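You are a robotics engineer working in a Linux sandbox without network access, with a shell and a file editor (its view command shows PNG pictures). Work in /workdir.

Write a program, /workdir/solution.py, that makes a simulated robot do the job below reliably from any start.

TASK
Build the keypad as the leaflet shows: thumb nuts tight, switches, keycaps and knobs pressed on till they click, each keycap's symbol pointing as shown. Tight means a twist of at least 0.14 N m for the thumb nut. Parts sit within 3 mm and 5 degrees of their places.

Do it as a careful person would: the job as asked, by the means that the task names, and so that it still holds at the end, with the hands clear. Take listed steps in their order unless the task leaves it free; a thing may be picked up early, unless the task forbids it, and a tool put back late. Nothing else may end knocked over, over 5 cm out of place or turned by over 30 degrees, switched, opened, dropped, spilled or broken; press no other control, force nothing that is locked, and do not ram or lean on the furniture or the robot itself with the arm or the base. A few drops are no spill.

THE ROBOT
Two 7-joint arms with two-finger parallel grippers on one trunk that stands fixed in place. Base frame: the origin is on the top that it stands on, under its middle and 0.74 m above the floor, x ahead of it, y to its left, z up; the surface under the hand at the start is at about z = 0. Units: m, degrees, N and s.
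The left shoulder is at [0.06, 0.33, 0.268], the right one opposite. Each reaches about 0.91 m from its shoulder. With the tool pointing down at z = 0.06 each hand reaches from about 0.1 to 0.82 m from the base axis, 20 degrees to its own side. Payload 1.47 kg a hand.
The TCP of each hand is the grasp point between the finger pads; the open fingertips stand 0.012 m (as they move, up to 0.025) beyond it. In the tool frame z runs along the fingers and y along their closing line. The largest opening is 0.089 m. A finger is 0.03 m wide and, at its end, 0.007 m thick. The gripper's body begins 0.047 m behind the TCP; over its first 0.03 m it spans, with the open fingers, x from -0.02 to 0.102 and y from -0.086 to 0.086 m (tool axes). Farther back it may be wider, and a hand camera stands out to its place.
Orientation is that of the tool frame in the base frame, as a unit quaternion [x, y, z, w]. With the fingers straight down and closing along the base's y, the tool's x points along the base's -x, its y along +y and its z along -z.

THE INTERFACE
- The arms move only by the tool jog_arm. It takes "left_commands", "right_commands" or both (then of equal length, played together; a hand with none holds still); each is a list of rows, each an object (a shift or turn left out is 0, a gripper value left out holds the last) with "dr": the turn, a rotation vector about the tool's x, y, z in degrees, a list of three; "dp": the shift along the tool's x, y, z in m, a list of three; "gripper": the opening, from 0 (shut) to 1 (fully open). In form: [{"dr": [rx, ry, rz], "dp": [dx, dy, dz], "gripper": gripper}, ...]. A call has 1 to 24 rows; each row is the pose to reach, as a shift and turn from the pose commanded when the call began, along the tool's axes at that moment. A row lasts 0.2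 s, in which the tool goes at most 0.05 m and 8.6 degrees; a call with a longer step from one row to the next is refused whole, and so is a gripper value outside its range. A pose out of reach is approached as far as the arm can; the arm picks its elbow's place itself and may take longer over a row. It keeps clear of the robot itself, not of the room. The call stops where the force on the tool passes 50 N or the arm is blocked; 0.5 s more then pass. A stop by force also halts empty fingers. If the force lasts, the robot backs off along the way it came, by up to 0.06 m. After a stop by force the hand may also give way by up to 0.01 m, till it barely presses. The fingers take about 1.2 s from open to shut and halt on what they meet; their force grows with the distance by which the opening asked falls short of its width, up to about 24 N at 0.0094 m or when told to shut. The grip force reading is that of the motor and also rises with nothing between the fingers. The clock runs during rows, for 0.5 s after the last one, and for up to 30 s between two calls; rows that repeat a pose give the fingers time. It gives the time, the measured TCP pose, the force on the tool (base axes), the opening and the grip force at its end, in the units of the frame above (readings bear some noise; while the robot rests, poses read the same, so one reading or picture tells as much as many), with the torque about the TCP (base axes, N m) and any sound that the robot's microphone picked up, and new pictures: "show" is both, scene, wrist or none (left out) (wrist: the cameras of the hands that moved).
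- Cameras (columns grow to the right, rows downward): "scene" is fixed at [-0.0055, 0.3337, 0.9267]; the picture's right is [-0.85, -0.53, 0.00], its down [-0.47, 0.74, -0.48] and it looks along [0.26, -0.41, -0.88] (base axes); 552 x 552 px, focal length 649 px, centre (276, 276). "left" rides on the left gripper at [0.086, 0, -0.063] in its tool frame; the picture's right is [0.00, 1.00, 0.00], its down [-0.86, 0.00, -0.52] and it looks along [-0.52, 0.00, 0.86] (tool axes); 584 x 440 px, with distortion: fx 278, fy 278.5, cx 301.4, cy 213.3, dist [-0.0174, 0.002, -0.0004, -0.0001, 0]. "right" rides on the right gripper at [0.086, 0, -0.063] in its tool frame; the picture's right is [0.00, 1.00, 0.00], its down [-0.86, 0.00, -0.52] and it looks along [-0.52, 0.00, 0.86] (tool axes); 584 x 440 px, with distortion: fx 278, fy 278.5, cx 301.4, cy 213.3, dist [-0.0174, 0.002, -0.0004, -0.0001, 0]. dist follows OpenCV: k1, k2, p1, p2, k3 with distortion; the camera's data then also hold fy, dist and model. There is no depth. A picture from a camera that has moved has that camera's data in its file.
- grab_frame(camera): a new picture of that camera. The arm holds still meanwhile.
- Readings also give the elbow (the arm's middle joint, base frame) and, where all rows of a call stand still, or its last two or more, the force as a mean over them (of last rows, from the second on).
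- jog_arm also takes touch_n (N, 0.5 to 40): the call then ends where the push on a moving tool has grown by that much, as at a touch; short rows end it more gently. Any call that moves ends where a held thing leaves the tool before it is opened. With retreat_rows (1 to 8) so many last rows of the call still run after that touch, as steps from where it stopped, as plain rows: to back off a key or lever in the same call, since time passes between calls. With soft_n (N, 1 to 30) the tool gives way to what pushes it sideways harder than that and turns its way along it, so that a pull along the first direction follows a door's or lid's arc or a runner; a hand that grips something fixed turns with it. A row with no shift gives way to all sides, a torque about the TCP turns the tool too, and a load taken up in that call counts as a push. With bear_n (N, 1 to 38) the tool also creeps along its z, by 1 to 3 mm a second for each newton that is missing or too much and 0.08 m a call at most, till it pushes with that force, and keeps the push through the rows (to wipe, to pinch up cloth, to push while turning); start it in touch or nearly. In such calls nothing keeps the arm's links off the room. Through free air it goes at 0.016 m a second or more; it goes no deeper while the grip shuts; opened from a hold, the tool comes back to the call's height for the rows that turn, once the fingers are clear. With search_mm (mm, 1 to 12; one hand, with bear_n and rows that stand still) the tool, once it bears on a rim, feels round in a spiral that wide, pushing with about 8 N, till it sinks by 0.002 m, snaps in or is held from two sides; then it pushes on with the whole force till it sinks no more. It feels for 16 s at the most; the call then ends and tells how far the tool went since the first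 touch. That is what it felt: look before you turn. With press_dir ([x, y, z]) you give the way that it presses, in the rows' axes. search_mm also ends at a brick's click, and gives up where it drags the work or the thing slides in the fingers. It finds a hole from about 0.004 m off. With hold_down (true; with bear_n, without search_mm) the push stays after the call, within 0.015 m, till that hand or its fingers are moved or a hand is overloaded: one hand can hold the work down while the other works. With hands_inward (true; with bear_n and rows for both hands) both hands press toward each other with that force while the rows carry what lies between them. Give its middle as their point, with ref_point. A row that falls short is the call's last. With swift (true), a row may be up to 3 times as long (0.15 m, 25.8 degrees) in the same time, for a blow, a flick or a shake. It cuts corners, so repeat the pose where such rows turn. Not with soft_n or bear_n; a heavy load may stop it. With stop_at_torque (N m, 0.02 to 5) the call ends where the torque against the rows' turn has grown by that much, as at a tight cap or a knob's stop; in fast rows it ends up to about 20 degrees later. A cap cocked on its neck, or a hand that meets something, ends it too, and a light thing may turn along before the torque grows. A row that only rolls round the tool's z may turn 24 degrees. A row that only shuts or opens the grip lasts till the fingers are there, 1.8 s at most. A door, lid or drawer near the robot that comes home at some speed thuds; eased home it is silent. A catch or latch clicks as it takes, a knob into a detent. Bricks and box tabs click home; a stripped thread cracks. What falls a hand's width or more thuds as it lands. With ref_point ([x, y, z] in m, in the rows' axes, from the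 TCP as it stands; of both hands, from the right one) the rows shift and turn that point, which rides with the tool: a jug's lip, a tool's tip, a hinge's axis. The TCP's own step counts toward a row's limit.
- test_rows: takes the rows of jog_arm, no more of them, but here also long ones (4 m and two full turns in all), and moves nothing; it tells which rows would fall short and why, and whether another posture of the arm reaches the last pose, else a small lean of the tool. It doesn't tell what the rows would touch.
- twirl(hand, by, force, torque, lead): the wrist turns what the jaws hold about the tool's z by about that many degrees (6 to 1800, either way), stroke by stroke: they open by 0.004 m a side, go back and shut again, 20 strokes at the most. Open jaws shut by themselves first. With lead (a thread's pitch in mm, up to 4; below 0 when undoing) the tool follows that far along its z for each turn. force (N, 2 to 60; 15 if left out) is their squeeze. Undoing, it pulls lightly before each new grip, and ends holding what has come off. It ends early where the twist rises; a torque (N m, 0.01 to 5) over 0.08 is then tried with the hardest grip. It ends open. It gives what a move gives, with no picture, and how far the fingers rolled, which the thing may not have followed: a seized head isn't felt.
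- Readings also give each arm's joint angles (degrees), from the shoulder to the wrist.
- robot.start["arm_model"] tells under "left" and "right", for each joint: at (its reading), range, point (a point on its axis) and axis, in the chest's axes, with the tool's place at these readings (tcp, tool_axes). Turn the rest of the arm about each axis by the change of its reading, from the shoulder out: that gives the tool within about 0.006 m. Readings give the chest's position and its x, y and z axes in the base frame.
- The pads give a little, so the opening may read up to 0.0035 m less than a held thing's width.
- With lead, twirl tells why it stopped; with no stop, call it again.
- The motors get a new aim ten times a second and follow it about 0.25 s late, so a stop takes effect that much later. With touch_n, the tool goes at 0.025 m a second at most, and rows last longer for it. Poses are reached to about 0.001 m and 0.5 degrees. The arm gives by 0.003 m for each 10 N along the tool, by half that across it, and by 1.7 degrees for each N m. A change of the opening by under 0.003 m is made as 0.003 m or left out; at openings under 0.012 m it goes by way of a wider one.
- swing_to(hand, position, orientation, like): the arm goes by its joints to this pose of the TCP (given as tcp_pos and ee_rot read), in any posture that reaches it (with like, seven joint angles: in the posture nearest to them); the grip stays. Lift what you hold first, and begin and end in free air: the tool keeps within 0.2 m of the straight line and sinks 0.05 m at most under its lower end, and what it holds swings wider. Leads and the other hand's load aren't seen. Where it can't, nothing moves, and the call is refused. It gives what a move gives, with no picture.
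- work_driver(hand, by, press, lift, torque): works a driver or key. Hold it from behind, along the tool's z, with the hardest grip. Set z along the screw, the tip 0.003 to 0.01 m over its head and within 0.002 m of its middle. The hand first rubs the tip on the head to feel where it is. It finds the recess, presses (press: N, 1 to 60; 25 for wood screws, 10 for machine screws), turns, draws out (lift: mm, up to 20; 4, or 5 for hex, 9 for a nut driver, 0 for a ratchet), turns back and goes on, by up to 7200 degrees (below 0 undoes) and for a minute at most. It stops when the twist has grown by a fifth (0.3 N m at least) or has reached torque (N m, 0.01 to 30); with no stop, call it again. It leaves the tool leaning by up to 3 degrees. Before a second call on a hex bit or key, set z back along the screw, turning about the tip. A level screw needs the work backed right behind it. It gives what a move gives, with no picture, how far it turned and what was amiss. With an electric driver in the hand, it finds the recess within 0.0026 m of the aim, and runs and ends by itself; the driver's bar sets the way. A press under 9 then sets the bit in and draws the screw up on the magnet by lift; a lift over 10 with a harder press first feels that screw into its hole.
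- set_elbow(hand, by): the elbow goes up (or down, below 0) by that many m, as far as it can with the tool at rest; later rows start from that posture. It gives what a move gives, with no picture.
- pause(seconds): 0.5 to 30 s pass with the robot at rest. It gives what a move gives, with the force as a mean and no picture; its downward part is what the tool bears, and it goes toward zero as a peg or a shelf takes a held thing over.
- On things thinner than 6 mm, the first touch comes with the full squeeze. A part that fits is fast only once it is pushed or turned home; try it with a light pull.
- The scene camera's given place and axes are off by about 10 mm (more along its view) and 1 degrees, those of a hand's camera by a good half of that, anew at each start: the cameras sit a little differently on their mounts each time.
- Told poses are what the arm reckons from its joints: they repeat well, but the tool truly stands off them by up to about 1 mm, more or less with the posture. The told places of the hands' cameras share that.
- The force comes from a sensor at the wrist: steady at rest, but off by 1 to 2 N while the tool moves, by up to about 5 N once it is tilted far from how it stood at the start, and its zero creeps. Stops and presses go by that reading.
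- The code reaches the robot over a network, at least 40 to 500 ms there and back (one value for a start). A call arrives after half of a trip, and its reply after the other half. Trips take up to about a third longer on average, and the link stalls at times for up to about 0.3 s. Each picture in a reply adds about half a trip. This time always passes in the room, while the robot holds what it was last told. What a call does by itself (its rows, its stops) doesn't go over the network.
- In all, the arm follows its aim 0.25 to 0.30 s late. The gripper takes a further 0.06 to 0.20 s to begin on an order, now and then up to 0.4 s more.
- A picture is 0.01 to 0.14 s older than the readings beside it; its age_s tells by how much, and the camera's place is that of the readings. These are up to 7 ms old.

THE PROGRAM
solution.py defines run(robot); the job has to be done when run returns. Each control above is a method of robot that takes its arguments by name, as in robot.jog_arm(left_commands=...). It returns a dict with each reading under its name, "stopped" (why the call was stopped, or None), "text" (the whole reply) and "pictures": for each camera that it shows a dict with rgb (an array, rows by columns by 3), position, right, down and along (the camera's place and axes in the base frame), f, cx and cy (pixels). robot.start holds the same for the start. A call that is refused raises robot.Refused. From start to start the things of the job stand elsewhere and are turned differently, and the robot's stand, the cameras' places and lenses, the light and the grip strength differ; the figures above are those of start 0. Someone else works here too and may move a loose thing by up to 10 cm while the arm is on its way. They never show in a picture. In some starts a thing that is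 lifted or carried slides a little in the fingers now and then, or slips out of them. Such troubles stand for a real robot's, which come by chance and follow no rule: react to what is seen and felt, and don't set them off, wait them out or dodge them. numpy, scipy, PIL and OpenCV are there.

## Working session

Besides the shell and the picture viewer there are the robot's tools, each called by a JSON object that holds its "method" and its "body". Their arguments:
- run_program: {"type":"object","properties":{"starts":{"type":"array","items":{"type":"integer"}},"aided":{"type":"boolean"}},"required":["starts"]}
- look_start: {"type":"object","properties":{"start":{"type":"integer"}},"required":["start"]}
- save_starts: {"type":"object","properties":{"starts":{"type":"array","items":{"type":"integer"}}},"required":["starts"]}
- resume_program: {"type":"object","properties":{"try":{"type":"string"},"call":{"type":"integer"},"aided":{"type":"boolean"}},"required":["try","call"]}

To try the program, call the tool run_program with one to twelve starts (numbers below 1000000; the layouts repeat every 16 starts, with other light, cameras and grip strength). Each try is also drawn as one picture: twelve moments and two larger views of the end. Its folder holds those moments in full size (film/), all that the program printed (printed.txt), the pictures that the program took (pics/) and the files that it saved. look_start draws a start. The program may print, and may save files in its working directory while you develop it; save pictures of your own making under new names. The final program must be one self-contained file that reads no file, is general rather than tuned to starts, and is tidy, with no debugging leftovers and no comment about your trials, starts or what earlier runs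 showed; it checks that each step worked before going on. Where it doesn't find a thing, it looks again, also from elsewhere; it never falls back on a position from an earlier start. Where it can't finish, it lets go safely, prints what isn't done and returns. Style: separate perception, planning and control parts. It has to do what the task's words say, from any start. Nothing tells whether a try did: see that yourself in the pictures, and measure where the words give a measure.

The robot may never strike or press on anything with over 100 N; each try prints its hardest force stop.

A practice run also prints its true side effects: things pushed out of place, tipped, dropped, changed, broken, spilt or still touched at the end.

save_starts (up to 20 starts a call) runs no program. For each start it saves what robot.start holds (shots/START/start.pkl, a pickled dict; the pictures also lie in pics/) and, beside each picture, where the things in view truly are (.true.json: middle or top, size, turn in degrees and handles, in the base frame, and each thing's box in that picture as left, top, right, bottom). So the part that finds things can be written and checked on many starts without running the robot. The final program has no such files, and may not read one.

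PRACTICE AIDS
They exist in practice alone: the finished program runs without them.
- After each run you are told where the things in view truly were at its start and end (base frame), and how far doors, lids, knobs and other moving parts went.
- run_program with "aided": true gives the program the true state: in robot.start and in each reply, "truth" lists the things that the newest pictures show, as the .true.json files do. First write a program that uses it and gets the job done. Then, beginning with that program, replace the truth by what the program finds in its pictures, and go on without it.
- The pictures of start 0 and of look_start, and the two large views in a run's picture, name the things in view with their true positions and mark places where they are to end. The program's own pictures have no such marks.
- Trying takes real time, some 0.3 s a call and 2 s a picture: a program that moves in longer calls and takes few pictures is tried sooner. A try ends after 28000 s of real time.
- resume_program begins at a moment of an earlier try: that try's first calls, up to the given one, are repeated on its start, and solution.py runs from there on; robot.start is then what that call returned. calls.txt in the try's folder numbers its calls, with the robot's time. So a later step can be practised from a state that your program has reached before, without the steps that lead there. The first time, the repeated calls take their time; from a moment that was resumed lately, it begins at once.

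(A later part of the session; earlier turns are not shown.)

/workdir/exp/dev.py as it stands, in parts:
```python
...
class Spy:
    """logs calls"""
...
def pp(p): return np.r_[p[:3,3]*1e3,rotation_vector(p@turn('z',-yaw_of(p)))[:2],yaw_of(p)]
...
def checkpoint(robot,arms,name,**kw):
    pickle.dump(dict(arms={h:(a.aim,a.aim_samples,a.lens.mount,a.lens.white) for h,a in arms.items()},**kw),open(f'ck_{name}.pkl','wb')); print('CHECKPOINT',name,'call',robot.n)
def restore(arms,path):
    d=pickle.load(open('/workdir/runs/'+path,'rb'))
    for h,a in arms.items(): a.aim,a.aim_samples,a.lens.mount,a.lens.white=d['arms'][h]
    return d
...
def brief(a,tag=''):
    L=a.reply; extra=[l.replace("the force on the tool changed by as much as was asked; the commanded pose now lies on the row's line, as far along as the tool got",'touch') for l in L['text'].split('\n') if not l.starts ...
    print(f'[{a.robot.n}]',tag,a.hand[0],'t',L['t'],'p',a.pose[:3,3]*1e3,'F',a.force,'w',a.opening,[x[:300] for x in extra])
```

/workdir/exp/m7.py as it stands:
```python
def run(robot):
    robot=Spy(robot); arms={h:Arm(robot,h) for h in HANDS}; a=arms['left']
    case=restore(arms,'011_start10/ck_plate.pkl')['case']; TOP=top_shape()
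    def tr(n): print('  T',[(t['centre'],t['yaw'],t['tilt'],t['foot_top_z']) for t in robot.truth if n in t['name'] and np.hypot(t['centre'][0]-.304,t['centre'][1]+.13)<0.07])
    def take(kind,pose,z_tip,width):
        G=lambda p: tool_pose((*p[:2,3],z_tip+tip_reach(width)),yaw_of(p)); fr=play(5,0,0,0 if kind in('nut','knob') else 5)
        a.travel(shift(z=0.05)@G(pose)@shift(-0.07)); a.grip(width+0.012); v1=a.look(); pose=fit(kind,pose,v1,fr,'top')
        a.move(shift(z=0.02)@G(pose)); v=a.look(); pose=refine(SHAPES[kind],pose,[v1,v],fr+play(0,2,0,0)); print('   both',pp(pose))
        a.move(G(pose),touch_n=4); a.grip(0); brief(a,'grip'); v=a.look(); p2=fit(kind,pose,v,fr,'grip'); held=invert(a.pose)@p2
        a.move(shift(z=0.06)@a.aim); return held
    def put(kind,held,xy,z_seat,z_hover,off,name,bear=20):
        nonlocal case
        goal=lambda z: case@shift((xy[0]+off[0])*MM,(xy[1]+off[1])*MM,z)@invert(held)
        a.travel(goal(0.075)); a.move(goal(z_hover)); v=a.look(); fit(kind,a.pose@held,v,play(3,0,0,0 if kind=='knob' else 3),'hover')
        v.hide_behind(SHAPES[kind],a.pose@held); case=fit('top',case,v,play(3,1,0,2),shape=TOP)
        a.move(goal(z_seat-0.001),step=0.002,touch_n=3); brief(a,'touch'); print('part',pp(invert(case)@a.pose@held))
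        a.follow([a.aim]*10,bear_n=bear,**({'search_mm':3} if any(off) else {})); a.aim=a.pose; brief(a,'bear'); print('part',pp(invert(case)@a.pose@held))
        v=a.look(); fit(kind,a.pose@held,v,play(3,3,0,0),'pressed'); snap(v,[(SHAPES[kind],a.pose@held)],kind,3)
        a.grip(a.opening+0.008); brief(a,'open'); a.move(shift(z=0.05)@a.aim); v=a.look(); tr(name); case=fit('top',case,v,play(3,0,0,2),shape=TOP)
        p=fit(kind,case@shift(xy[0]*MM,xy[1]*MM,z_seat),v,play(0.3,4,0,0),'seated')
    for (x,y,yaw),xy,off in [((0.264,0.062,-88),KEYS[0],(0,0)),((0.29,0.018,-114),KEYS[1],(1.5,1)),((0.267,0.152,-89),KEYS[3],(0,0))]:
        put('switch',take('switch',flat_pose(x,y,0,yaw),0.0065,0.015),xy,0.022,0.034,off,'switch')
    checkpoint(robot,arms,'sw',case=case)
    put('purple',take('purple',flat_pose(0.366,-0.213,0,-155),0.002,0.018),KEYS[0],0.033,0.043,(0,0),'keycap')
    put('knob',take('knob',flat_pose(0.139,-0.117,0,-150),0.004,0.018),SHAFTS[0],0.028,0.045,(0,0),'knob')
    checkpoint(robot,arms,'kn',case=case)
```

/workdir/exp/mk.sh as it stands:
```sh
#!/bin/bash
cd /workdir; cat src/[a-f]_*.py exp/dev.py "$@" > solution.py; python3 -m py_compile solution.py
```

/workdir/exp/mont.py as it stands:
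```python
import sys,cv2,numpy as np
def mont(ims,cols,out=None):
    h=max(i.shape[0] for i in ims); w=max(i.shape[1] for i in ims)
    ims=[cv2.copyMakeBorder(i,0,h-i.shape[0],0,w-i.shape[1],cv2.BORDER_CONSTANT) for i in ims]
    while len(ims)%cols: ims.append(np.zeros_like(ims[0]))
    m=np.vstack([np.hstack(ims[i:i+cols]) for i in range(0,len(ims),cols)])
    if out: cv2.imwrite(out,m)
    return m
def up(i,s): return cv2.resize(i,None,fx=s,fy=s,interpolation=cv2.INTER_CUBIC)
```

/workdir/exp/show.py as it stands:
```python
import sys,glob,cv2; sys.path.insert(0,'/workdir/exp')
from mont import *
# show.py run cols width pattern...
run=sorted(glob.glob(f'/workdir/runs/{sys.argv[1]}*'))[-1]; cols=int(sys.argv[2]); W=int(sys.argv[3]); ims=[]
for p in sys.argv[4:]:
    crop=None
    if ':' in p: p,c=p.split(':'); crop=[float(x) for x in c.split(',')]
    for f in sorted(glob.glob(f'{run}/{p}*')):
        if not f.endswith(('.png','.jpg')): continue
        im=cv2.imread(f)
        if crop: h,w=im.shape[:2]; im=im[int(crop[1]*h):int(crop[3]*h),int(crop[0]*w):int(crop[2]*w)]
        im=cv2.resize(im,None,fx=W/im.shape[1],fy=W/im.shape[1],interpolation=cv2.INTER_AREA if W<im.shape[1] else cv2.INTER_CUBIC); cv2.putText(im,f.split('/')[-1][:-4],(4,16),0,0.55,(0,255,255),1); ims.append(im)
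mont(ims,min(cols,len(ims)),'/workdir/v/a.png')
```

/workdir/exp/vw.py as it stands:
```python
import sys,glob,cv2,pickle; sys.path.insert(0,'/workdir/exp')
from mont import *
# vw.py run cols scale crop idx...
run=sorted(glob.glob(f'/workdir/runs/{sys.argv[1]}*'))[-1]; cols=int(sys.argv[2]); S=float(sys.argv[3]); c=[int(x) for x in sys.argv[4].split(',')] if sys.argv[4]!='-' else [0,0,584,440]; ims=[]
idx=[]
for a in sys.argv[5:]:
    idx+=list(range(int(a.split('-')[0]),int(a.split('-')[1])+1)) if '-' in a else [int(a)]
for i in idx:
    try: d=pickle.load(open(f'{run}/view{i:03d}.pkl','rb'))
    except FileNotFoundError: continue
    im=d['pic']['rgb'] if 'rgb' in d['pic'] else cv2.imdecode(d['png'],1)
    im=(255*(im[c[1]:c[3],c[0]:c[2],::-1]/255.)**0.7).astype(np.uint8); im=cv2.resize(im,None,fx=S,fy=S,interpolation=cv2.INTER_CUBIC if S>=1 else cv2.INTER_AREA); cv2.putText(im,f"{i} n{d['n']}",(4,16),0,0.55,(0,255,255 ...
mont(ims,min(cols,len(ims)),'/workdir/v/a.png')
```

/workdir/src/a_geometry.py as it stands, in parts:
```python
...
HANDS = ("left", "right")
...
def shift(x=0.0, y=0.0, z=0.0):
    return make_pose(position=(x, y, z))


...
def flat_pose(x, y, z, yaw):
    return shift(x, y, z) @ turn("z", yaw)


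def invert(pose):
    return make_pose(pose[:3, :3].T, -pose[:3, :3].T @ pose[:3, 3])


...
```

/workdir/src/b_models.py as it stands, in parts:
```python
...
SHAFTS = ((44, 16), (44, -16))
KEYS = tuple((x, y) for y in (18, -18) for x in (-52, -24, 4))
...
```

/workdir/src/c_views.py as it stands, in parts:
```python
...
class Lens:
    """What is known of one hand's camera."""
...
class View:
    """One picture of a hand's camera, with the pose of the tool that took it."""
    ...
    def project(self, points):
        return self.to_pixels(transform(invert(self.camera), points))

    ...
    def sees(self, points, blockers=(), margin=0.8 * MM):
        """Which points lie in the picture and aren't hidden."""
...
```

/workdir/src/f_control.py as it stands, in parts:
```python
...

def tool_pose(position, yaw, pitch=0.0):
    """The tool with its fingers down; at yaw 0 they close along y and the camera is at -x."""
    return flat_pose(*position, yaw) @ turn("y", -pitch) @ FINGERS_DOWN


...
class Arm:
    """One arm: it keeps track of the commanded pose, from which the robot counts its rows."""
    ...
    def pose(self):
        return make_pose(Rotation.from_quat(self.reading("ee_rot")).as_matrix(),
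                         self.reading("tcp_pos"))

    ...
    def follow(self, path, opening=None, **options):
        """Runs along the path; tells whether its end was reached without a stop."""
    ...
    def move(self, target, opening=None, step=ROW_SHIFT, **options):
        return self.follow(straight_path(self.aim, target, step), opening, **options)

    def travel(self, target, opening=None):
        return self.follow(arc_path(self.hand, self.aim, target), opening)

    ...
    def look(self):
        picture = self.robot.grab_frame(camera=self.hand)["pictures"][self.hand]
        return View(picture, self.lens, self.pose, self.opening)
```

View /workdir/v/a.png

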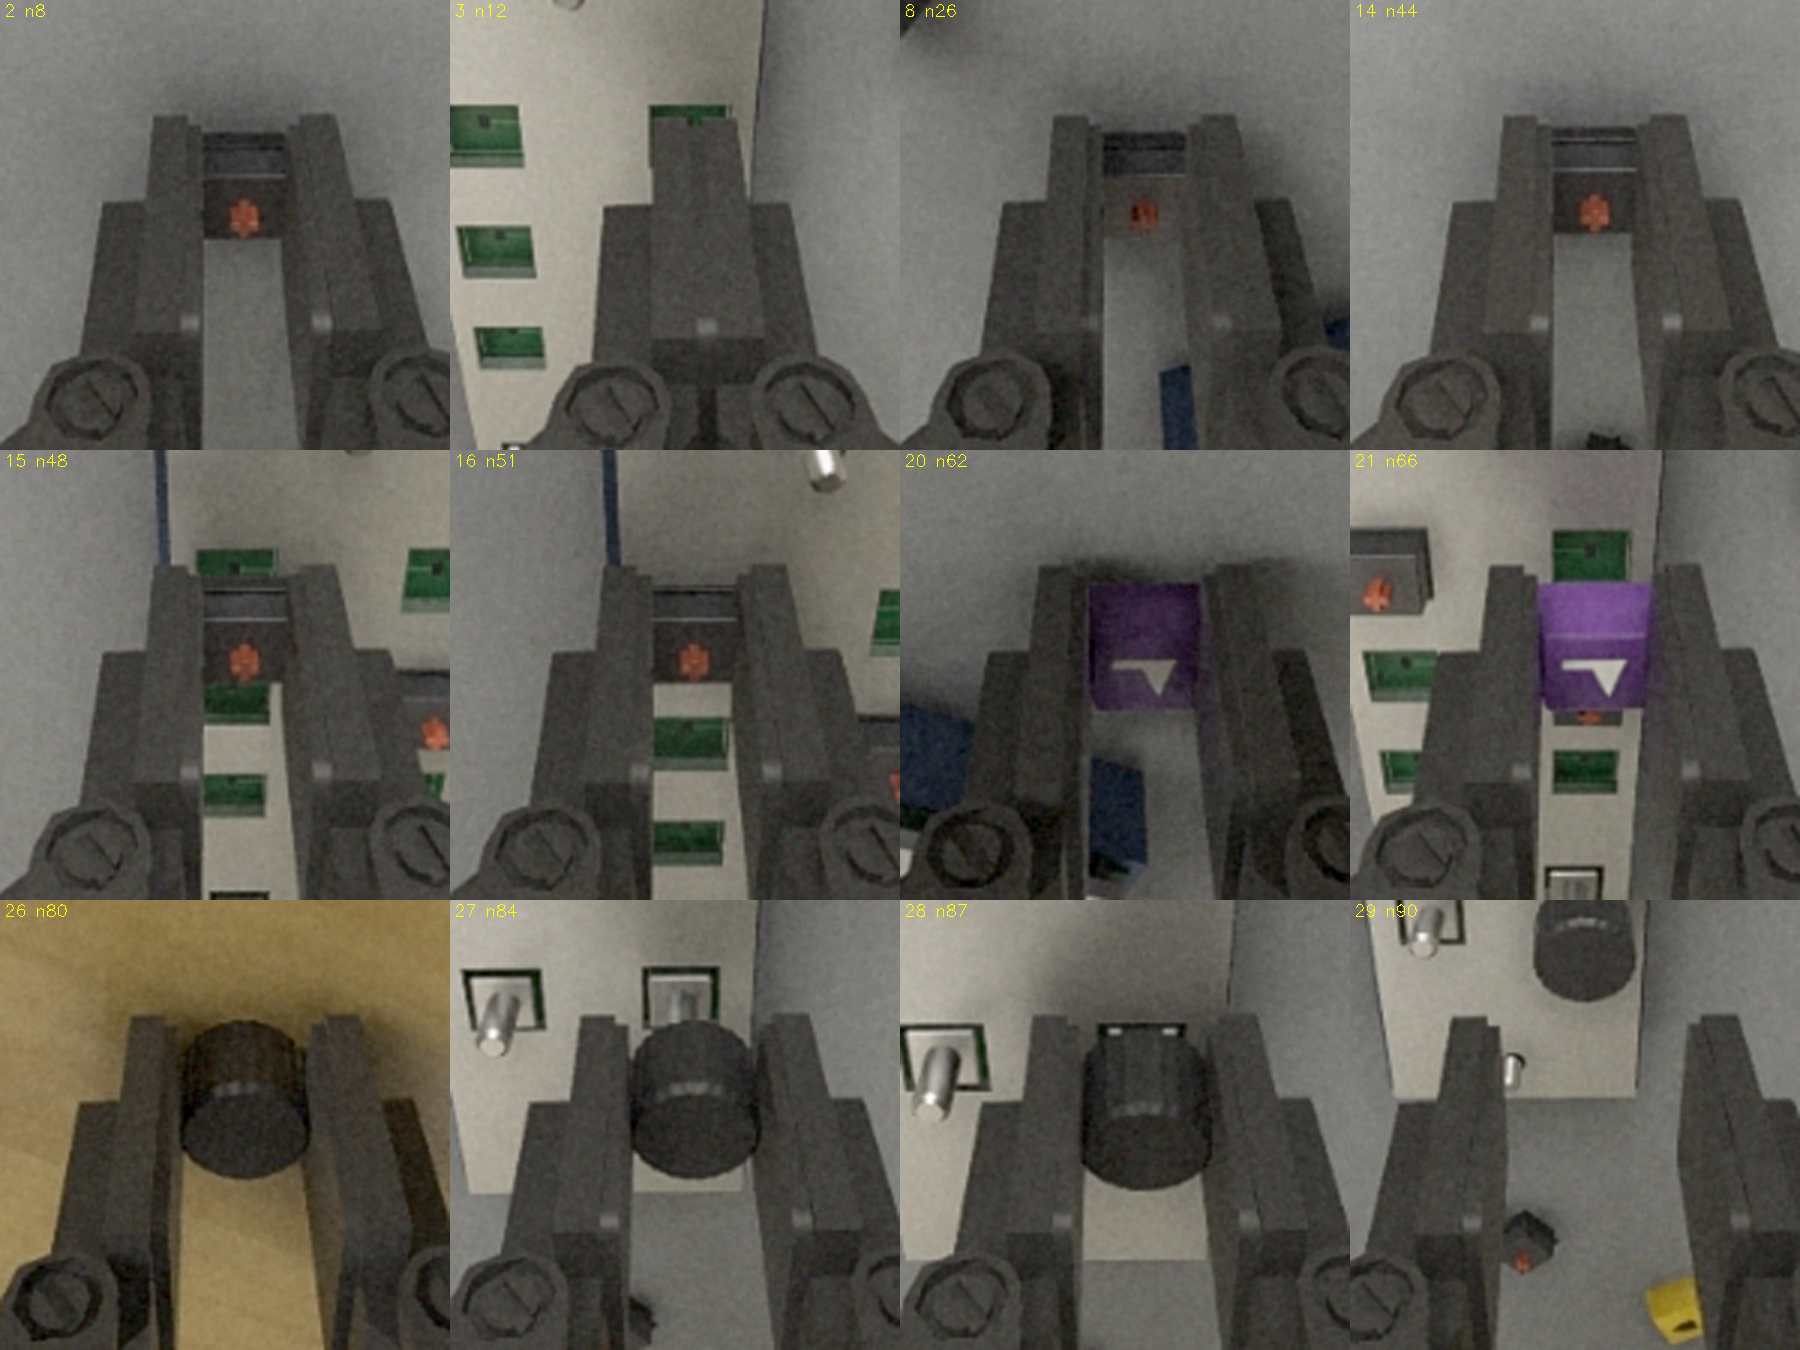

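```bash
cd /workdir && sed -n 74,90p runs/015_start10/calls.txt; cat > exp/m8.py <<'E'
def run(robot):
    robot=Spy(robot); arms={h:Arm(robot,h) for h in HANDS}; a=arms['left']
    case=restore(arms,'011_start10/ck_plate.pkl')['case']; a.aim=a.pose
    brief(a,'start'); v=a.look(); print([t for t in robot.truth if 'switch' in t['name'] and abs(t['centre'][0]-0.265)<0.03 and abs(t['centre'][1]-0.065)<0.03])
    for i in range(3):
        a.move(shift(z=0.03)@a.aim); brief(a,'lift'); v=a.look(); print([t for t in robot.truth if 'switch' in t['name'] and abs(t['centre'][0]-0.265)<0.03 and abs(t['centre'][1]-0.065)<0.03])
E
exp/mk.sh exp/m8.py
```

```text
74 88.8 s grab_frame
75 90.2 s jog_arm
76 91.9 s jog_arm
77 92.0 s grab_frame
78 93.1 s jog_arm
79 93.2 s grab_frame
80 94.7 s jog_arm
81 95.9 s jog_arm
82 96.0 s grab_frame
83 97.1 s jog_arm
84 98.7 s jog_arm
85 99.5 s jog_arm
86 99.6 s grab_frame
87 101.7 s jog_arm
88 104.4 s jog_arm
89 104.5 s grab_frame
90 106.8 s jog_arm
```

{"method": "resume_program", "body": {"try": "015_start10", "call": 83, "aided": true}}

```text
start 10: the program ran to its end; ended at 100 s after 7 calls; force stops 0; side effects: pad switch2 is still touched; picture: runs/016_start10/film.png
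truly, at the start (base frame, m): keypad case middle [0.304, -0.13, 0.017], turned -89.0 degrees; brass weight middle [0.341, 0.097, 0.005], turned 5.0 degrees; circuit board middle [0.161, 0.061, 0.01], turned -126.0 degrees; switch plate middle [0.435, -0.205, 0.016], turned -90.0 degrees; thumb nut middle [0.219, -0.315, 0.007], turned -77.0 degrees; thumb nut middle [0.197, -0.084, 0.007], turned -128.0 degrees; key switch middle [0.306, -0.304, 0.008], turned -48.0 degrees; key switch middle [0.374, -0.072, 0.008], turned -44.0 degrees; key switch middle [0.264, 0.062, 0.008], turned -88.0 degrees; key switch middle [0.29, 0.018, 0.008], turned -114.0 degrees; key switch middle [0.104, 0.198, 0.008], turned 161.0 degrees; key switch middle [0.267, 0.152, 0.008], turned 1.0 degrees; red keycap middle [0.433, -0.404, 0.006], turned 35.0 degrees; green keycap middle [0.145, -0.195, 0.006], turned 129.0 degrees; yellow keycap middle [0.358, -0.34, 0.006], turned -61.0 degrees; white keycap middle [0.199, -0.406, 0.006], turned 21.0 degrees
truly, at the end (base frame, m): keypad case middle [0.304, -0.13, 0.017], turned -89.0 degrees; circuit board middle [0.304, -0.13, 0.03], turned -89.0 degrees; switch plate middle [0.304, -0.129, 0.025], turned -89.0 degrees; thumb nut middle [0.219, -0.315, 0.007], turned -77.0 degrees; thumb nut middle [0.197, -0.084, 0.007], turned -128.0 degrees; key switch middle [0.306, -0.304, 0.008], turned -48.0 degrees; key switch middle [0.374, -0.072, 0.008], turned -44.0 degrees; key switch middle [0.264, 0.062, 0.158], turned -87.0 degrees; key switch middle [0.29, 0.018, 0.008], turned -114.0 degrees; key switch middle [0.104, 0.198, 0.008], turned 161.0 degrees; key switch middle [0.267, 0.152, 0.008], turned 1.0 degrees; red keycap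 middle [0.433, -0.404, 0.006], turned 35.0 degrees; green keycap middle [0.145, -0.195, 0.006], turned 129.0 degrees; yellow keycap middle [0.358, -0.34, 0.006], turned -61.0 degrees; white keycap middle [0.199, -0.406, 0.006], turned 21.0 degrees; blue keycap middle [0.107, -0.061, 0.006], turned 154.0 degrees
[0] start l t 97.1 p [263.8  62.2  92.6] F [-0.2  0.   0.3] w 0.0136 []
[{'name': 'key switch', 'centre': [0.264, 0.062, 0.068], 'size': [0.016, 0.016, 0.015], 'yaw': -87.0, 'tilt': 0, 'foot_top_z': [0.061, 0.076]}]
[2] lift l t 98.1 p [263.6  62.7 122.7] F [-0.4  0.1  0.2] w 0.0136 []
[{'name': 'key switch', 'centre': [0.264, 0.062, 0.098], 'size': [0.016, 0.016, 0.015], 'yaw': -87.0, 'tilt': 0, 'foot_top_z': [0.09, 0.106]}]
[4] lift l t 99.1 p [263.8  62.1 151.6] F [-0.6 -0.2 -0.1] w 0.0136 []
[{'name': 'key switch', 'centre': [0.264, 0.062, 0.127], 'size': [0.016, 0.016, 0.015], 'yaw': -87.0, 'tilt': 0, 'foot_top_z': [0.12, 0.135]}]
[6] lift l t 100.0 p [263.7  62.5 182. ] F [-0.3 -0.1 -0.1] w 0.0136 []
[{'name': 'key switch', 'centre': [0.264, 0.062, 0.158], 'size': [0.016, 0.016, 0.015], 'yaw': -87.0, 'tilt': 0, 'foot_top_z': [0.15, 0.165]}]
```

```bash
cd /workdir && cat > exp/m8.py <<'E'
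def run(robot):
    robot=Spy(robot); arms={h:Arm(robot,h) for h in HANDS}; a=arms['left']
    case=restore(arms,'011_start10/ck_plate.pkl')['case']; a.aim=a.pose
    def tr(): v=a.look(); print([(t['centre'],t['yaw'],t['tilt']) for t in robot.truth if 'switch' in t['name'] and abs(t['centre'][0]-0.28)<0.05 and abs(t['centre'][1]-0.0)<0.1])
    a.travel(tool_pose((0.3215,-0.0765,0.106),-89)); brief(a,'travel'); print(a.reply['stopped']); tr()
    robot.pause(seconds=2); tr()
E
exp/mk.sh exp/m8.py
```

```text
(no output)
```

{"method": "resume_program", "body": {"try": "015_start10", "call": 83, "aided": true}}

```text
start 10: the program ran to its end; ended at 101 s after 4 calls; force stops 0; side effects: pad switch2 is still touched; picture: runs/017_start10/film.png
truly, at the start (base frame, m): keypad case middle [0.304, -0.13, 0.017], turned -89.0 degrees; brass weight middle [0.341, 0.097, 0.005], turned 5.0 degrees; circuit board middle [0.161, 0.061, 0.01], turned -126.0 degrees; switch plate middle [0.435, -0.205, 0.016], turned -90.0 degrees; thumb nut middle [0.219, -0.315, 0.007], turned -77.0 degrees; thumb nut middle [0.197, -0.084, 0.007], turned -128.0 degrees; key switch middle [0.306, -0.304, 0.008], turned -48.0 degrees; key switch middle [0.374, -0.072, 0.008], turned -44.0 degrees; key switch middle [0.264, 0.062, 0.008], turned -88.0 degrees; key switch middle [0.29, 0.018, 0.008], turned -114.0 degrees; key switch middle [0.104, 0.198, 0.008], turned 161.0 degrees; key switch middle [0.267, 0.152, 0.008], turned 1.0 degrees; red keycap middle [0.433, -0.404, 0.006], turned 35.0 degrees; green keycap middle [0.145, -0.195, 0.006], turned 129.0 degrees; yellow keycap middle [0.358, -0.34, 0.006], turned -61.0 degrees; white keycap middle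 [0.199, -0.406, 0.006], turned 21.0 degrees
truly, at the end (base frame, m): keypad case middle [0.304, -0.13, 0.017], turned -89.0 degrees; circuit board middle [0.304, -0.13, 0.03], turned -89.0 degrees; switch plate middle [0.304, -0.129, 0.025], turned -89.0 degrees; thumb nut middle [0.219, -0.315, 0.007], turned -77.0 degrees; thumb nut middle [0.197, -0.084, 0.007], turned -128.0 degrees; key switch middle [0.306, -0.304, 0.008], turned -48.0 degrees; key switch middle [0.374, -0.072, 0.008], turned -44.0 degrees; key switch middle [0.321, -0.078, 0.081], turned -89.0 degrees; key switch middle [0.29, 0.018, 0.008], turned -114.0 degrees; key switch middle [0.267, 0.152, 0.008], turned 1.0 degrees; red keycap middle [0.433, -0.404, 0.006], turned 35.0 degrees; green keycap middle [0.145, -0.195, 0.006], turned 129.0 degrees; yellow keycap middle [0.358, -0.34, 0.006], turned -61.0 degrees; white keycap middle [0.199, -0.406, 0.006], turned 21.0 degrees; blue keycap middle [0.107, -0.061, 0.006], turned 154.0 degrees; purple keycap middle [0.366, -0.213, 0.006], turned -155.0 degrees
[1] travel l t 98.5 p [320.9 -77.4 105.5] F [-0.3  0.1  0.1] w 0.0136 []
None
[([0.321, -0.078, 0.081], -89.0, 0), ([0.29, 0.018, 0.008], -114.0, 0)]
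[([0.321, -0.078, 0.081], -89.0, 0), ([0.29, 0.018, 0.008], -114.0, 0)]
```

```bash
cd /workdir && python3 - <<'E'
exec(open('/workdir/exp/lib.py').read())
ims=[]
for i in range(30):
    d=pickle.load(open(f'runs/015_start10/view{i:03d}.pkl','rb')); l=Lens(); l.mount=d['mount']; v=View(d['pic'],l,d['tool'],d['opening'])
    p=np.array([[0.27,0.069,0.007]])
    if i>2 and v.sees(p)[0]:
        u=v.project(p)[0]; ims.append(up(cv2.getRectSubPix((255*(v.rgb[:,:,::-1]/255)**0.6).astype(np.uint8),(70,70),tuple(u)),4))
        print(i,[t for t in d['truth'] if t['centre'][:2]==[0.27,0.069]])
mont(ims[:6],6,'v/a.png')
E
```

```text
7 [{'name': 'key switch', 'centre': [0.27, 0.069, 0.007], 'size': [0.016, 0.016, 0.015], 'yaw': 160.0, 'tilt': 102, 'foot_top_z': [-0.002, 0.016]}]
8 [{'name': 'key switch', 'centre': [0.27, 0.069, 0.007], 'size': [0.016, 0.016, 0.015], 'yaw': 160.0, 'tilt': 102, 'foot_top_z': [-0.002, 0.016]}]
12 [{'name': 'key switch', 'centre': [0.27, 0.069, 0.007], 'size': [0.016, 0.016, 0.015], 'yaw': 160.0, 'tilt': 102, 'foot_top_z': [-0.002, 0.016]}]
13 [{'name': 'key switch', 'centre': [0.27, 0.069, 0.007], 'size': [0.016, 0.016, 0.015], 'yaw': 160.0, 'tilt': 102, 'foot_top_z': [-0.002, 0.016]}]
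14 [{'name': 'key switch', 'centre': [0.27, 0.069, 0.007], 'size': [0.016, 0.016, 0.015], 'yaw': 160.0, 'tilt': 102, 'foot_top_z': [-0.002, 0.016]}]
```

View /workdir/v/a.png

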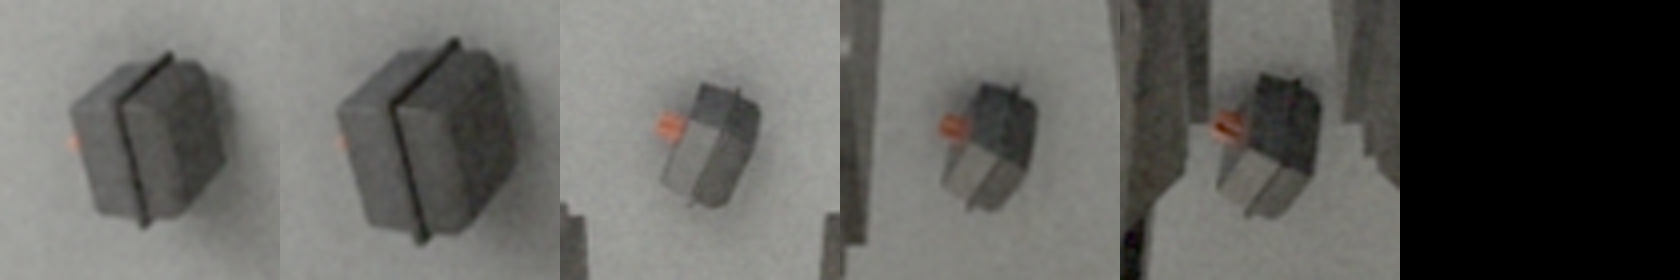

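```bash
cd /workdir && ls runs | tail -5
```

```text
013_start10
014_start10
015_start10
016_start10
017_start10
```

```bash
cd /workdir && python3 - <<'E'
s=open('exp/m7.py').read()
a=s.index("    for (x,y,yaw),xy,off in"); 
s=s[:a]+'''    put('purple',take('purple',flat_pose(0.366,-0.213,0,-155),0.002,0.018),KEYS[1],0.029,0.043,(0,0),'keycap')
    put('blue',take('blue',flat_pose(0.107,-0.061,0,154),0.002,0.018),KEYS[3],0.029,0.043,(1.2,1.0),'keycap')
    put('knob',take('knob',flat_pose(0.139,-0.117,0,-150),0.004,0.018),SHAFTS[0],0.028,0.045,(0,0),'knob')
    checkpoint(robot,arms,'kn',case=case)
'''
s=s.replace("'011_start10/ck_plate.pkl'","'015_start10/ck_sw.pkl'")
s=s.replace("""        a.follow([a.aim]*10,bear_n=bear,**({'search_mm':3} if any(off) else {})); a.aim=a.pose; brief(a,'bear'); print('part',pp(invert(case)@a.pose@held))
""","""        for k,b in enumerate((6,10,14,18,22,26)):
            a.follow([a.aim]*8,bear_n=b,hold_down=False,**({'search_mm':3} if any(off) and k==1 else {})); a.aim=a.pose; brief(a,'bear %d'%b); print('part',pp(invert(case)@a.pose@held))
            if 'heard' in a.reply['text']: break
""").replace("hold_down=False,","")
open('exp/m9.py','w').write(s)
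E
exp/mk.sh exp/m9.py
```

```text
(no output)
```

{"method": "resume_program", "body": {"try": "015_start10", "call": 128, "aided": true}}

```text
start 10: the program ran to its end; ended at 264 s after 67 calls; force stops 0; side effects: none; picture: runs/018_start10/film.png
truly, at the start (base frame, m): keypad case middle [0.304, -0.13, 0.017], turned -89.0 degrees; brass weight middle [0.341, 0.097, 0.005], turned 5.0 degrees; circuit board middle [0.161, 0.061, 0.01], turned -126.0 degrees; switch plate middle [0.435, -0.205, 0.016], turned -90.0 degrees; thumb nut middle [0.219, -0.315, 0.007], turned -77.0 degrees; thumb nut middle [0.197, -0.084, 0.007], turned -128.0 degrees; key switch middle [0.306, -0.304, 0.008], turned -48.0 degrees; key switch middle [0.374, -0.072, 0.008], turned -44.0 degrees; key switch middle [0.264, 0.062, 0.008], turned -88.0 degrees; key switch middle [0.29, 0.018, 0.008], turned -114.0 degrees; key switch middle [0.104, 0.198, 0.008], turned 161.0 degrees; key switch middle [0.267, 0.152, 0.008], turned 1.0 degrees; red keycap middle [0.433, -0.404, 0.006], turned 35.0 degrees; green keycap middle [0.145, -0.195, 0.006], turned 129.0 degrees; yellow keycap middle [0.358, -0.34, 0.006], turned -61.0 degrees; white keycap middle [0.199, -0.406, 0.006], turned 21.0 degrees
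truly, at the end (base frame, m): keypad case middle [0.304, -0.13, 0.017], turned -89.0 degrees; circuit board middle [0.304, -0.131, 0.03], turned -89.0 degrees; switch plate middle [0.224, -0.094, 0.009], turned -102.0 degrees; thumb nut middle [0.219, -0.315, 0.007], turned -77.0 degrees; thumb nut middle [0.196, -0.084, 0.007], turned -125.0 degrees; key switch middle [0.306, -0.304, 0.008], turned -48.0 degrees; key switch middle [0.374, -0.072, 0.008], turned -44.0 degrees; key switch middle [0.254, -0.047, 0.009], turned -102.0 degrees; key switch middle [0.326, -0.111, 0.029], turned -92.0 degrees; red keycap middle [0.433, -0.404, 0.006], turned 35.0 degrees; green keycap middle [0.145, -0.195, 0.006], turned 129.0 degrees; yellow keycap middle [0.358, -0.34, 0.006], turned -61.0 degrees; white keycap middle [0.199, -0.406, 0.006], turned 21.0 degrees; blue keycap middle [0.29, -0.079, 0.039], turned -89.0 degrees; purple keycap middle [0.322, -0.084, 0.03], turned 87.0 degrees; dial knob middle [0.32, -0.174, 0.037], turned -96.0 degrees
 [-50.07 -15.98  35.97  -0.14   0.19   0.25]
[38] bear 10 l t 225.8 p [290.1 -78.5  64. ] F [0.4 1.8 6.5] w 0.0164 ['the left tool went since the first touch: [0.0036, 0.0001, 0.0]']
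part [-50.09 -12.33  35.67  -0.22  -0.05  -0.56]
[39] bear 14 l t 228.1 p [290.2 -78.8  64. ] F [-3.1  4.3 14.3] w 0.0164 []
part [-49.79 -12.23  35.67  -0.22  -0.05  -0.07]
[40] bear 18 l t 230.3 p [290.4 -79.   64. ] F [-2.9  3.5 17.9] w 0.0164 []
part [-49.47 -11.99  35.68  -0.15  -0.3   -0.07]
[41] bear 22 l t 232.5 p [290.4 -78.8  64.1] F [-4.5  5.3 23. ] w 0.0164 []
part [-49.7  -12.03  35.77  -0.23  -0.21  -0.07]
[42] bear 26 l t 234.8 p [290.5 -78.9  64.1] F [-6.2  6.9 27.8] w 0.0164 []
part [-49.6  -11.93  35.77  -0.23  -0.21  -0.07]
   fit blue pressed d [ 2.21 -0.13 -2.21  0.    0.   -0.  ] sup 0.26
[44] open l t 237.1 p [290.4 -79.   64.1] F [-0.6  0.2  0.2] w 0.0239 []
  T [([0.291, -0.079, 0.039], -90.0, 0, [0.033, 0.044]), ([0.323, -0.084, 0.03], 86.0, 101, [0.02, 0.04])]
   fit top  d [-0.51 -0.25 -0.   -0.   -0.   -0.51] sup 0.42
   fit blue seated d [ 0.01 -0.82  0.61  0.   -0.    0.  ] sup 0.15
   fit knob top d [0.2 0.1 0.  0.  0.  0. ] sup 0.53
   both [ 138.85 -117.14   -0.65    0.     -0.   -150.  ]
[53] grip l t 245.8 p [ 139.  -117.    28.2] F [-0.2 -0.1  0.4] w 0.0201 []
   fit knob grip d [-0.7   0.31  0.   -0.    0.   -0.  ] sup 0.51
   fit knob hover d [ 0.31 -0.4  -0.    0.    0.   -0.  ] sup 0.51
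   fit top  d [ 0.7   0.58 -2.27  0.   -0.    0.3 ] sup 0.54
[59] touch l t 252.3 p [ 319.6 -174.    64.8] F [-0.1  0.4  0.1] w 0.0201 ['stopped in row 7 (left hand): touch']
part [44.28 15.91 37.52  0.05  0.07 -0.37]
[60] bear 6 l t 254.6 p [ 319.7 -173.9   58.4] F [-1.2  1.6  6.6] w 0.0201 []
part [44.27 15.93 31.12 -0.11 -0.09 -0.37]
[61] bear 10 l t 256.8 p [ 320.  -174.3   58.3] F [-1.9  3.1 11.6] w 0.0201 []
part [44.67 16.31 31.02  0.05 -0.09 -0.37]
[62] bear 14 l t 259.1 p [ 320.3 -174.7   57.9] F [-3.4  3.6 15.1] w 0.0201 []
part [45.12 16.56 30.62 -0.03 -0.17 -0.37]
[63] bear 18 l t 261.3 p [ 320.6 -174.7   57.2] F [-4.9  5.1 18.8] w 0.0201 ['heard: snap']
part [45.12 16.86 29.92 -0.03 -0.17 -0.37]
   fit knob pressed d [-0.36 -0.76  0.53  0.    0.   -0.  ] sup 0.53
[65] open l t 263.1 p [ 320.3 -174.6   57.2] F [-0.1 -0.1  0.4] w 0.0279 []
  T [([0.32, -0.174, 0.037], -96.0, 0, [0.029, 0.044])]
   fit top  d [ 0.2   0.   -0.    0.    0.   -0.05] sup 0.60
   fit knob seated d [-0.34 -0.03  2.75  0.   -0.   -0.  ] sup 0.52
CHECKPOINT kn call 67
```

```bash
cd /workdir && cat runs/018*/printed.txt | cut -c1-400 | head -42
```

```text
   fit purple top d [ 0.02 -0.77 -0.    0.   -0.   -0.47] sup 0.67
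   both [ 365.79 -212.16    1.93   -0.      0.   -155.57]
[7] grip l t 167.9 p [ 365.7 -212.2   26.7] F [-0.2  0.1  0.1] w 0.0177 []
   fit purple grip d [-1.17  0.18 -0.    0.    0.   -0.77] sup 0.56
   fit purple hover d [-0.1  -0.15  0.   -0.   -0.   -0.37] sup 0.67
   fit top  d [ 0.78  0.03 -0.5  -0.   -0.    0.13] sup 0.52
[13] touch l t 174.0 p [ 321.8 -106.1   63. ] F [-0.3  0.4  1. ] w 0.0177 ['stopped in row 5 (left hand): touch']
part [-24.39  18.18  38.61   0.09  -0.06   0.08]
[14] bear 6 l t 176.3 p [ 322.1 -106.7   63.1] F [-1.   0.4  6. ] w 0.0177 []
part [-23.68  18.5   38.71   0.17  -0.31   0.08]
[15] bear 10 l t 178.5 p [ 322.2 -106.7   63.1] F [-2.1  1.9 10.2] w 0.0177 []
part [-23.61  18.6   38.7    0.17  -0.47   0.08]
[16] bear 14 l t 180.8 p [ 322.3 -106.7   63.1] F [-3.1  3.  12.8] w 0.0177 []
part [-23.61  18.7   38.7    0.17  -0.47   0.08]
[17] bear 18 l t 183.0 p [ 322.4 -106.9   63. ] F [-4.6  4.6 17.3] w 0.0177 []
part [-23.44  18.76  38.6    0.09  -0.39   0.08]
[18] bear 22 l t 185.2 p [ 322.9 -107.3   61.9] F [-6.1  6.6 21.7] w 0.018 []
part [-23.03  19.25  37.5    0.09  -0.39   0.24]
[19] bear 26 l t 187.5 p [ 323.2 -107.7   57. ] F [-5.   6.1 24.4] w 0.018 []
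part [-22.59  19.65  32.6    0.33  -0.47   0.24]
   fit purple pressed d [ 0.58 -0.78 -0.55  0.    0.    0.  ] sup 0.63
[21] open l t 189.2 p [ 323.2 -107.9   56.8] F [-0.4 -0.1  0.1] w 0.0264 []
  T [([0.323, -0.084, 0.03], 86.0, 101, [0.02, 0.04])]
   fit top  d [ 0.25 -0.29 -0.   -0.   -0.    0.2 ] sup 0.54
   fit purple seated d [-0.11  0.66 -0.04 -0.   -0.   -0.  ] sup 0.23
   fit blue top d [ 0.59  0.35  0.   -0.   -0.   -0.26] sup 0.82
   both [106.15 -61.2   -0.44   0.    -0.   153.44]
[30] grip l t 199.3 p [106.1 -61.7  27.2] F [-0.2 -0.1  0.1] w 0.0177 []
   fit blue grip d [0.62 0.48 0.   0.   0.   0.35] sup 0.51
   fit blue hover d [ 0.53 -0.19  0.   -0.   -0.    0.61] sup 0.31
   fit top  d [-0.62 -0.77  1.08  0.    0.   -0.23] sup 0.38
[36] touch l t 206.8 p [286.  -78.3  65.8] F [-0.4  0.2  0.2] w 0.0164 ['stopped in row 4 (left hand): touch']
part [-50.51 -16.34  37.47  -0.06   0.27   0.25]
[37] bear 6 l t 209.0 p [286.4 -78.7  64.3] F [-0.6  1.6  7.1] w 0.0164 []
part [-50.07 -15.98  35.97  -0.14   0.19   0.25]
[38] bear 10 l t 225.8 p [290.1 -78.5  64. ] F [0.4 1.8 6.5] w 0.0164 ['the left tool went since the first touch: [0.0036, 0.0001, 0.0]']
part [-50.09 -12.33  35.67  -0.22  -0.05  -0.56]
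[39] bear 14 l t 228.1 p [290.2 -78.8  64. ] F [-3.1  4.3 14.3] w 0.0164 []
part [-49.79 -12.23  35.67  -0.22  -0.05  -0.07]
[40] bear 18 l t 230.3 p [290.4 -79.   64. ] F [-2.9  3.5 17.9] w 0.0164 []
part [-49.47 -11.99  35.68  -0.15  -0.3   -0.07]
[41] bear 22 l t 232.5 p [290.4 -78.8  64.1] F [-4.5  5.3 23. ] w 0.0164 []
```

```bash
cd /workdir && python3 exp/vw.py 018 4 0.78 - 0 2 3 4 5 6 8 9 10 11 12 15; python3 - <<'E'
import pickle
for i in range(18):
    d=pickle.load(open(f'/workdir/runs/018_start10/view{i:03d}.pkl','rb'))
    print(i,d['n'],[(t['centre'],t['yaw'],t['tilt']) for t in d['truth'] if 'plate' in t['name']])
E
```

```text
0 3 [([0.224, -0.094, 0.009], -102.0, 15)]
1 5 [([0.224, -0.094, 0.009], -102.0, 15)]
2 8 [([0.224, -0.094, 0.009], -102.0, 15)]
3 12 [([0.224, -0.094, 0.009], -102.0, 15)]
4 20 [([0.224, -0.094, 0.009], -102.0, 15)]
5 23 [([0.224, -0.094, 0.009], -102.0, 15)]
6 26 [([0.224, -0.094, 0.009], -102.0, 15)]
7 28 [([0.224, -0.094, 0.009], -102.0, 15)]
8 31 [([0.224, -0.094, 0.009], -102.0, 15)]
9 35 [([0.224, -0.094, 0.009], -102.0, 15)]
10 43 [([0.224, -0.094, 0.009], -102.0, 15)]
11 46 [([0.224, -0.094, 0.009], -102.0, 15)]
12 49 [([0.224, -0.094, 0.009], -102.0, 15)]
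13 51 [([0.224, -0.094, 0.009], -102.0, 15)]
14 54 [([0.224, -0.094, 0.009], -102.0, 15)]
15 58 [([0.224, -0.094, 0.009], -102.0, 15)]
16 64 [([0.224, -0.094, 0.009], -102.0, 15)]
17 67 [([0.224, -0.094, 0.009], -102.0, 15)]
```

View /workdir/v/a.png

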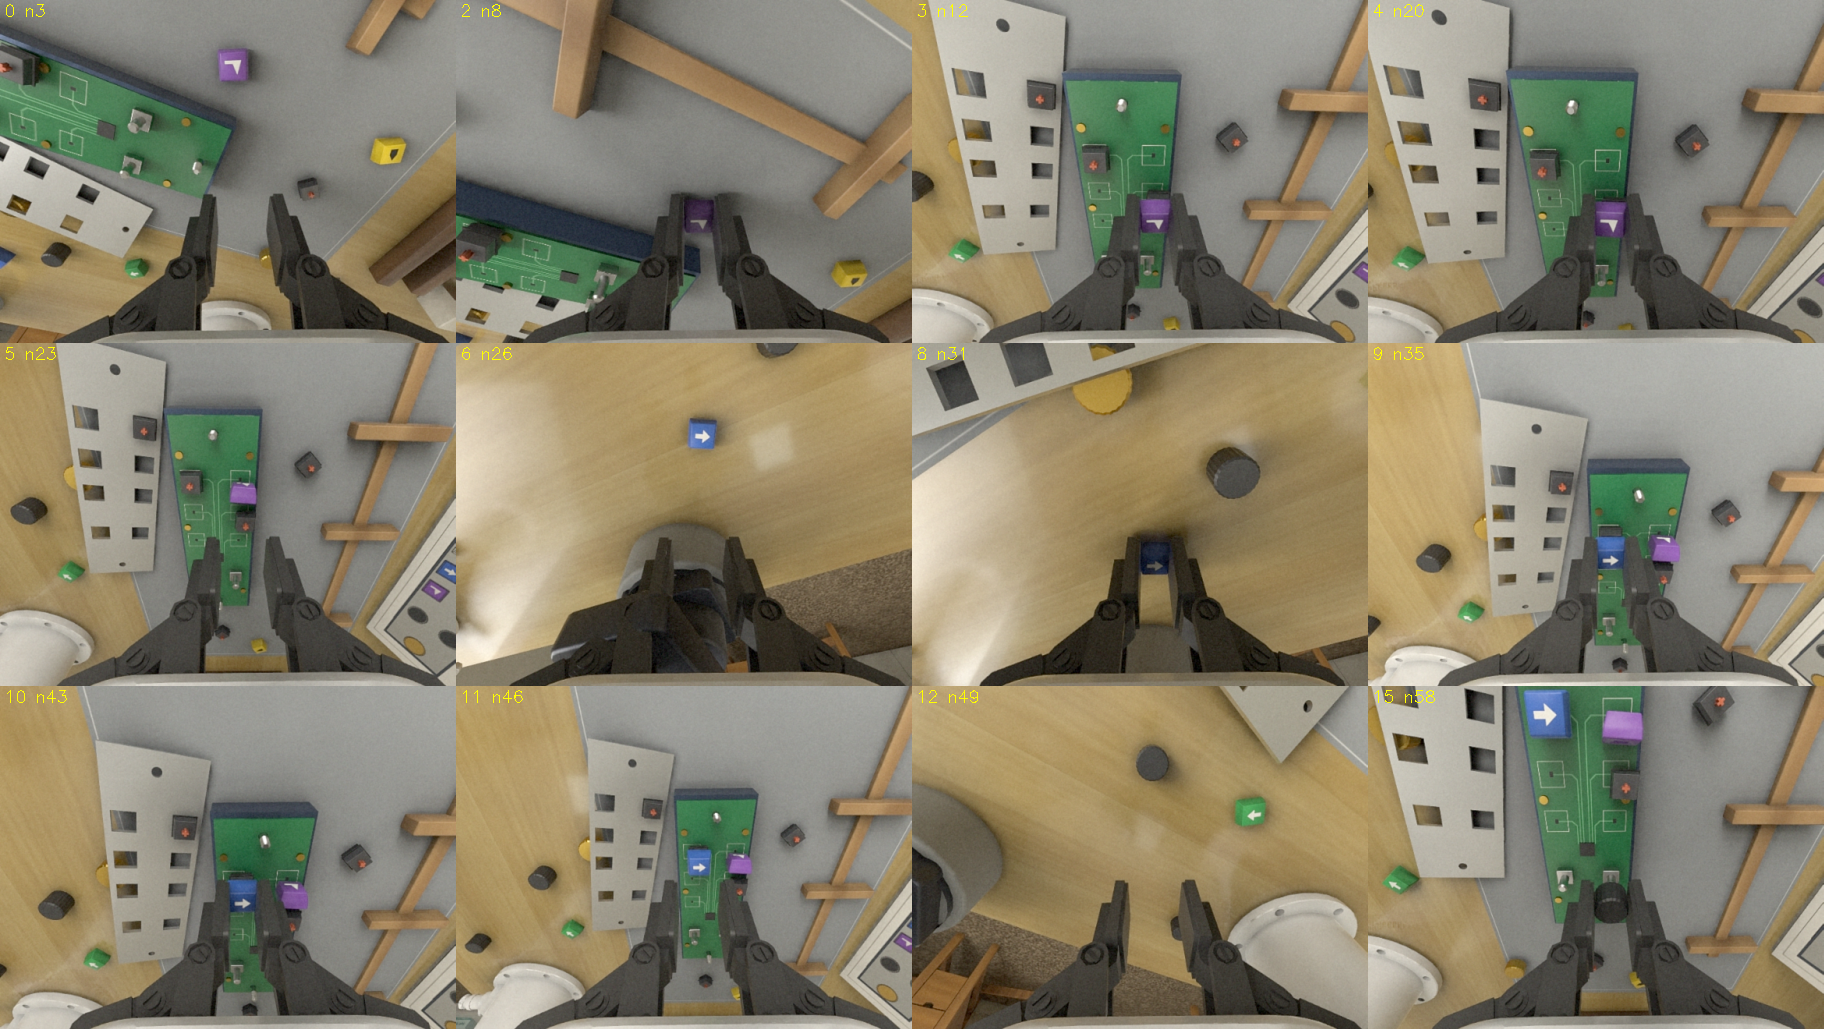

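```bash
cd /workdir && python3 - <<'E'
import sys; sys.path.insert(0,'exp')
from mont import *
import pickle
ims=[]
for s in range(16):
    p=pickle.load(open(f'shots/{s}/start.pkl','rb'))['pictures']['scene']
    xs,ys=np.meshgrid(np.arange(0.62,-0.12,-0.002),np.arange(0.62,-0.62,-0.002),indexing='ij')
    X=np.stack([xs,ys,0*xs],-1)-p['position']; z=X@np.array(p['along']); u=X@np.array(p['right'])/z*p['f']+p['cx']; v=X@np.array(p['down'])/z*p['f']+p['cy']
    im=cv2.remap(p['rgb'][:,:,::-1].copy(),u.astype(np.float32),v.astype(np.float32),cv2.INTER_LINEAR); im=cv2.resize(im,None,fx=0.78,fy=0.78,interpolation=cv2.INTER_AREA); cv2.putText(im,str(s),(5,20),0,0.7,(0,255,255),2); ims.append(im)
mont(ims,4,'v/a.png')
E
```

```text
(no output)
```

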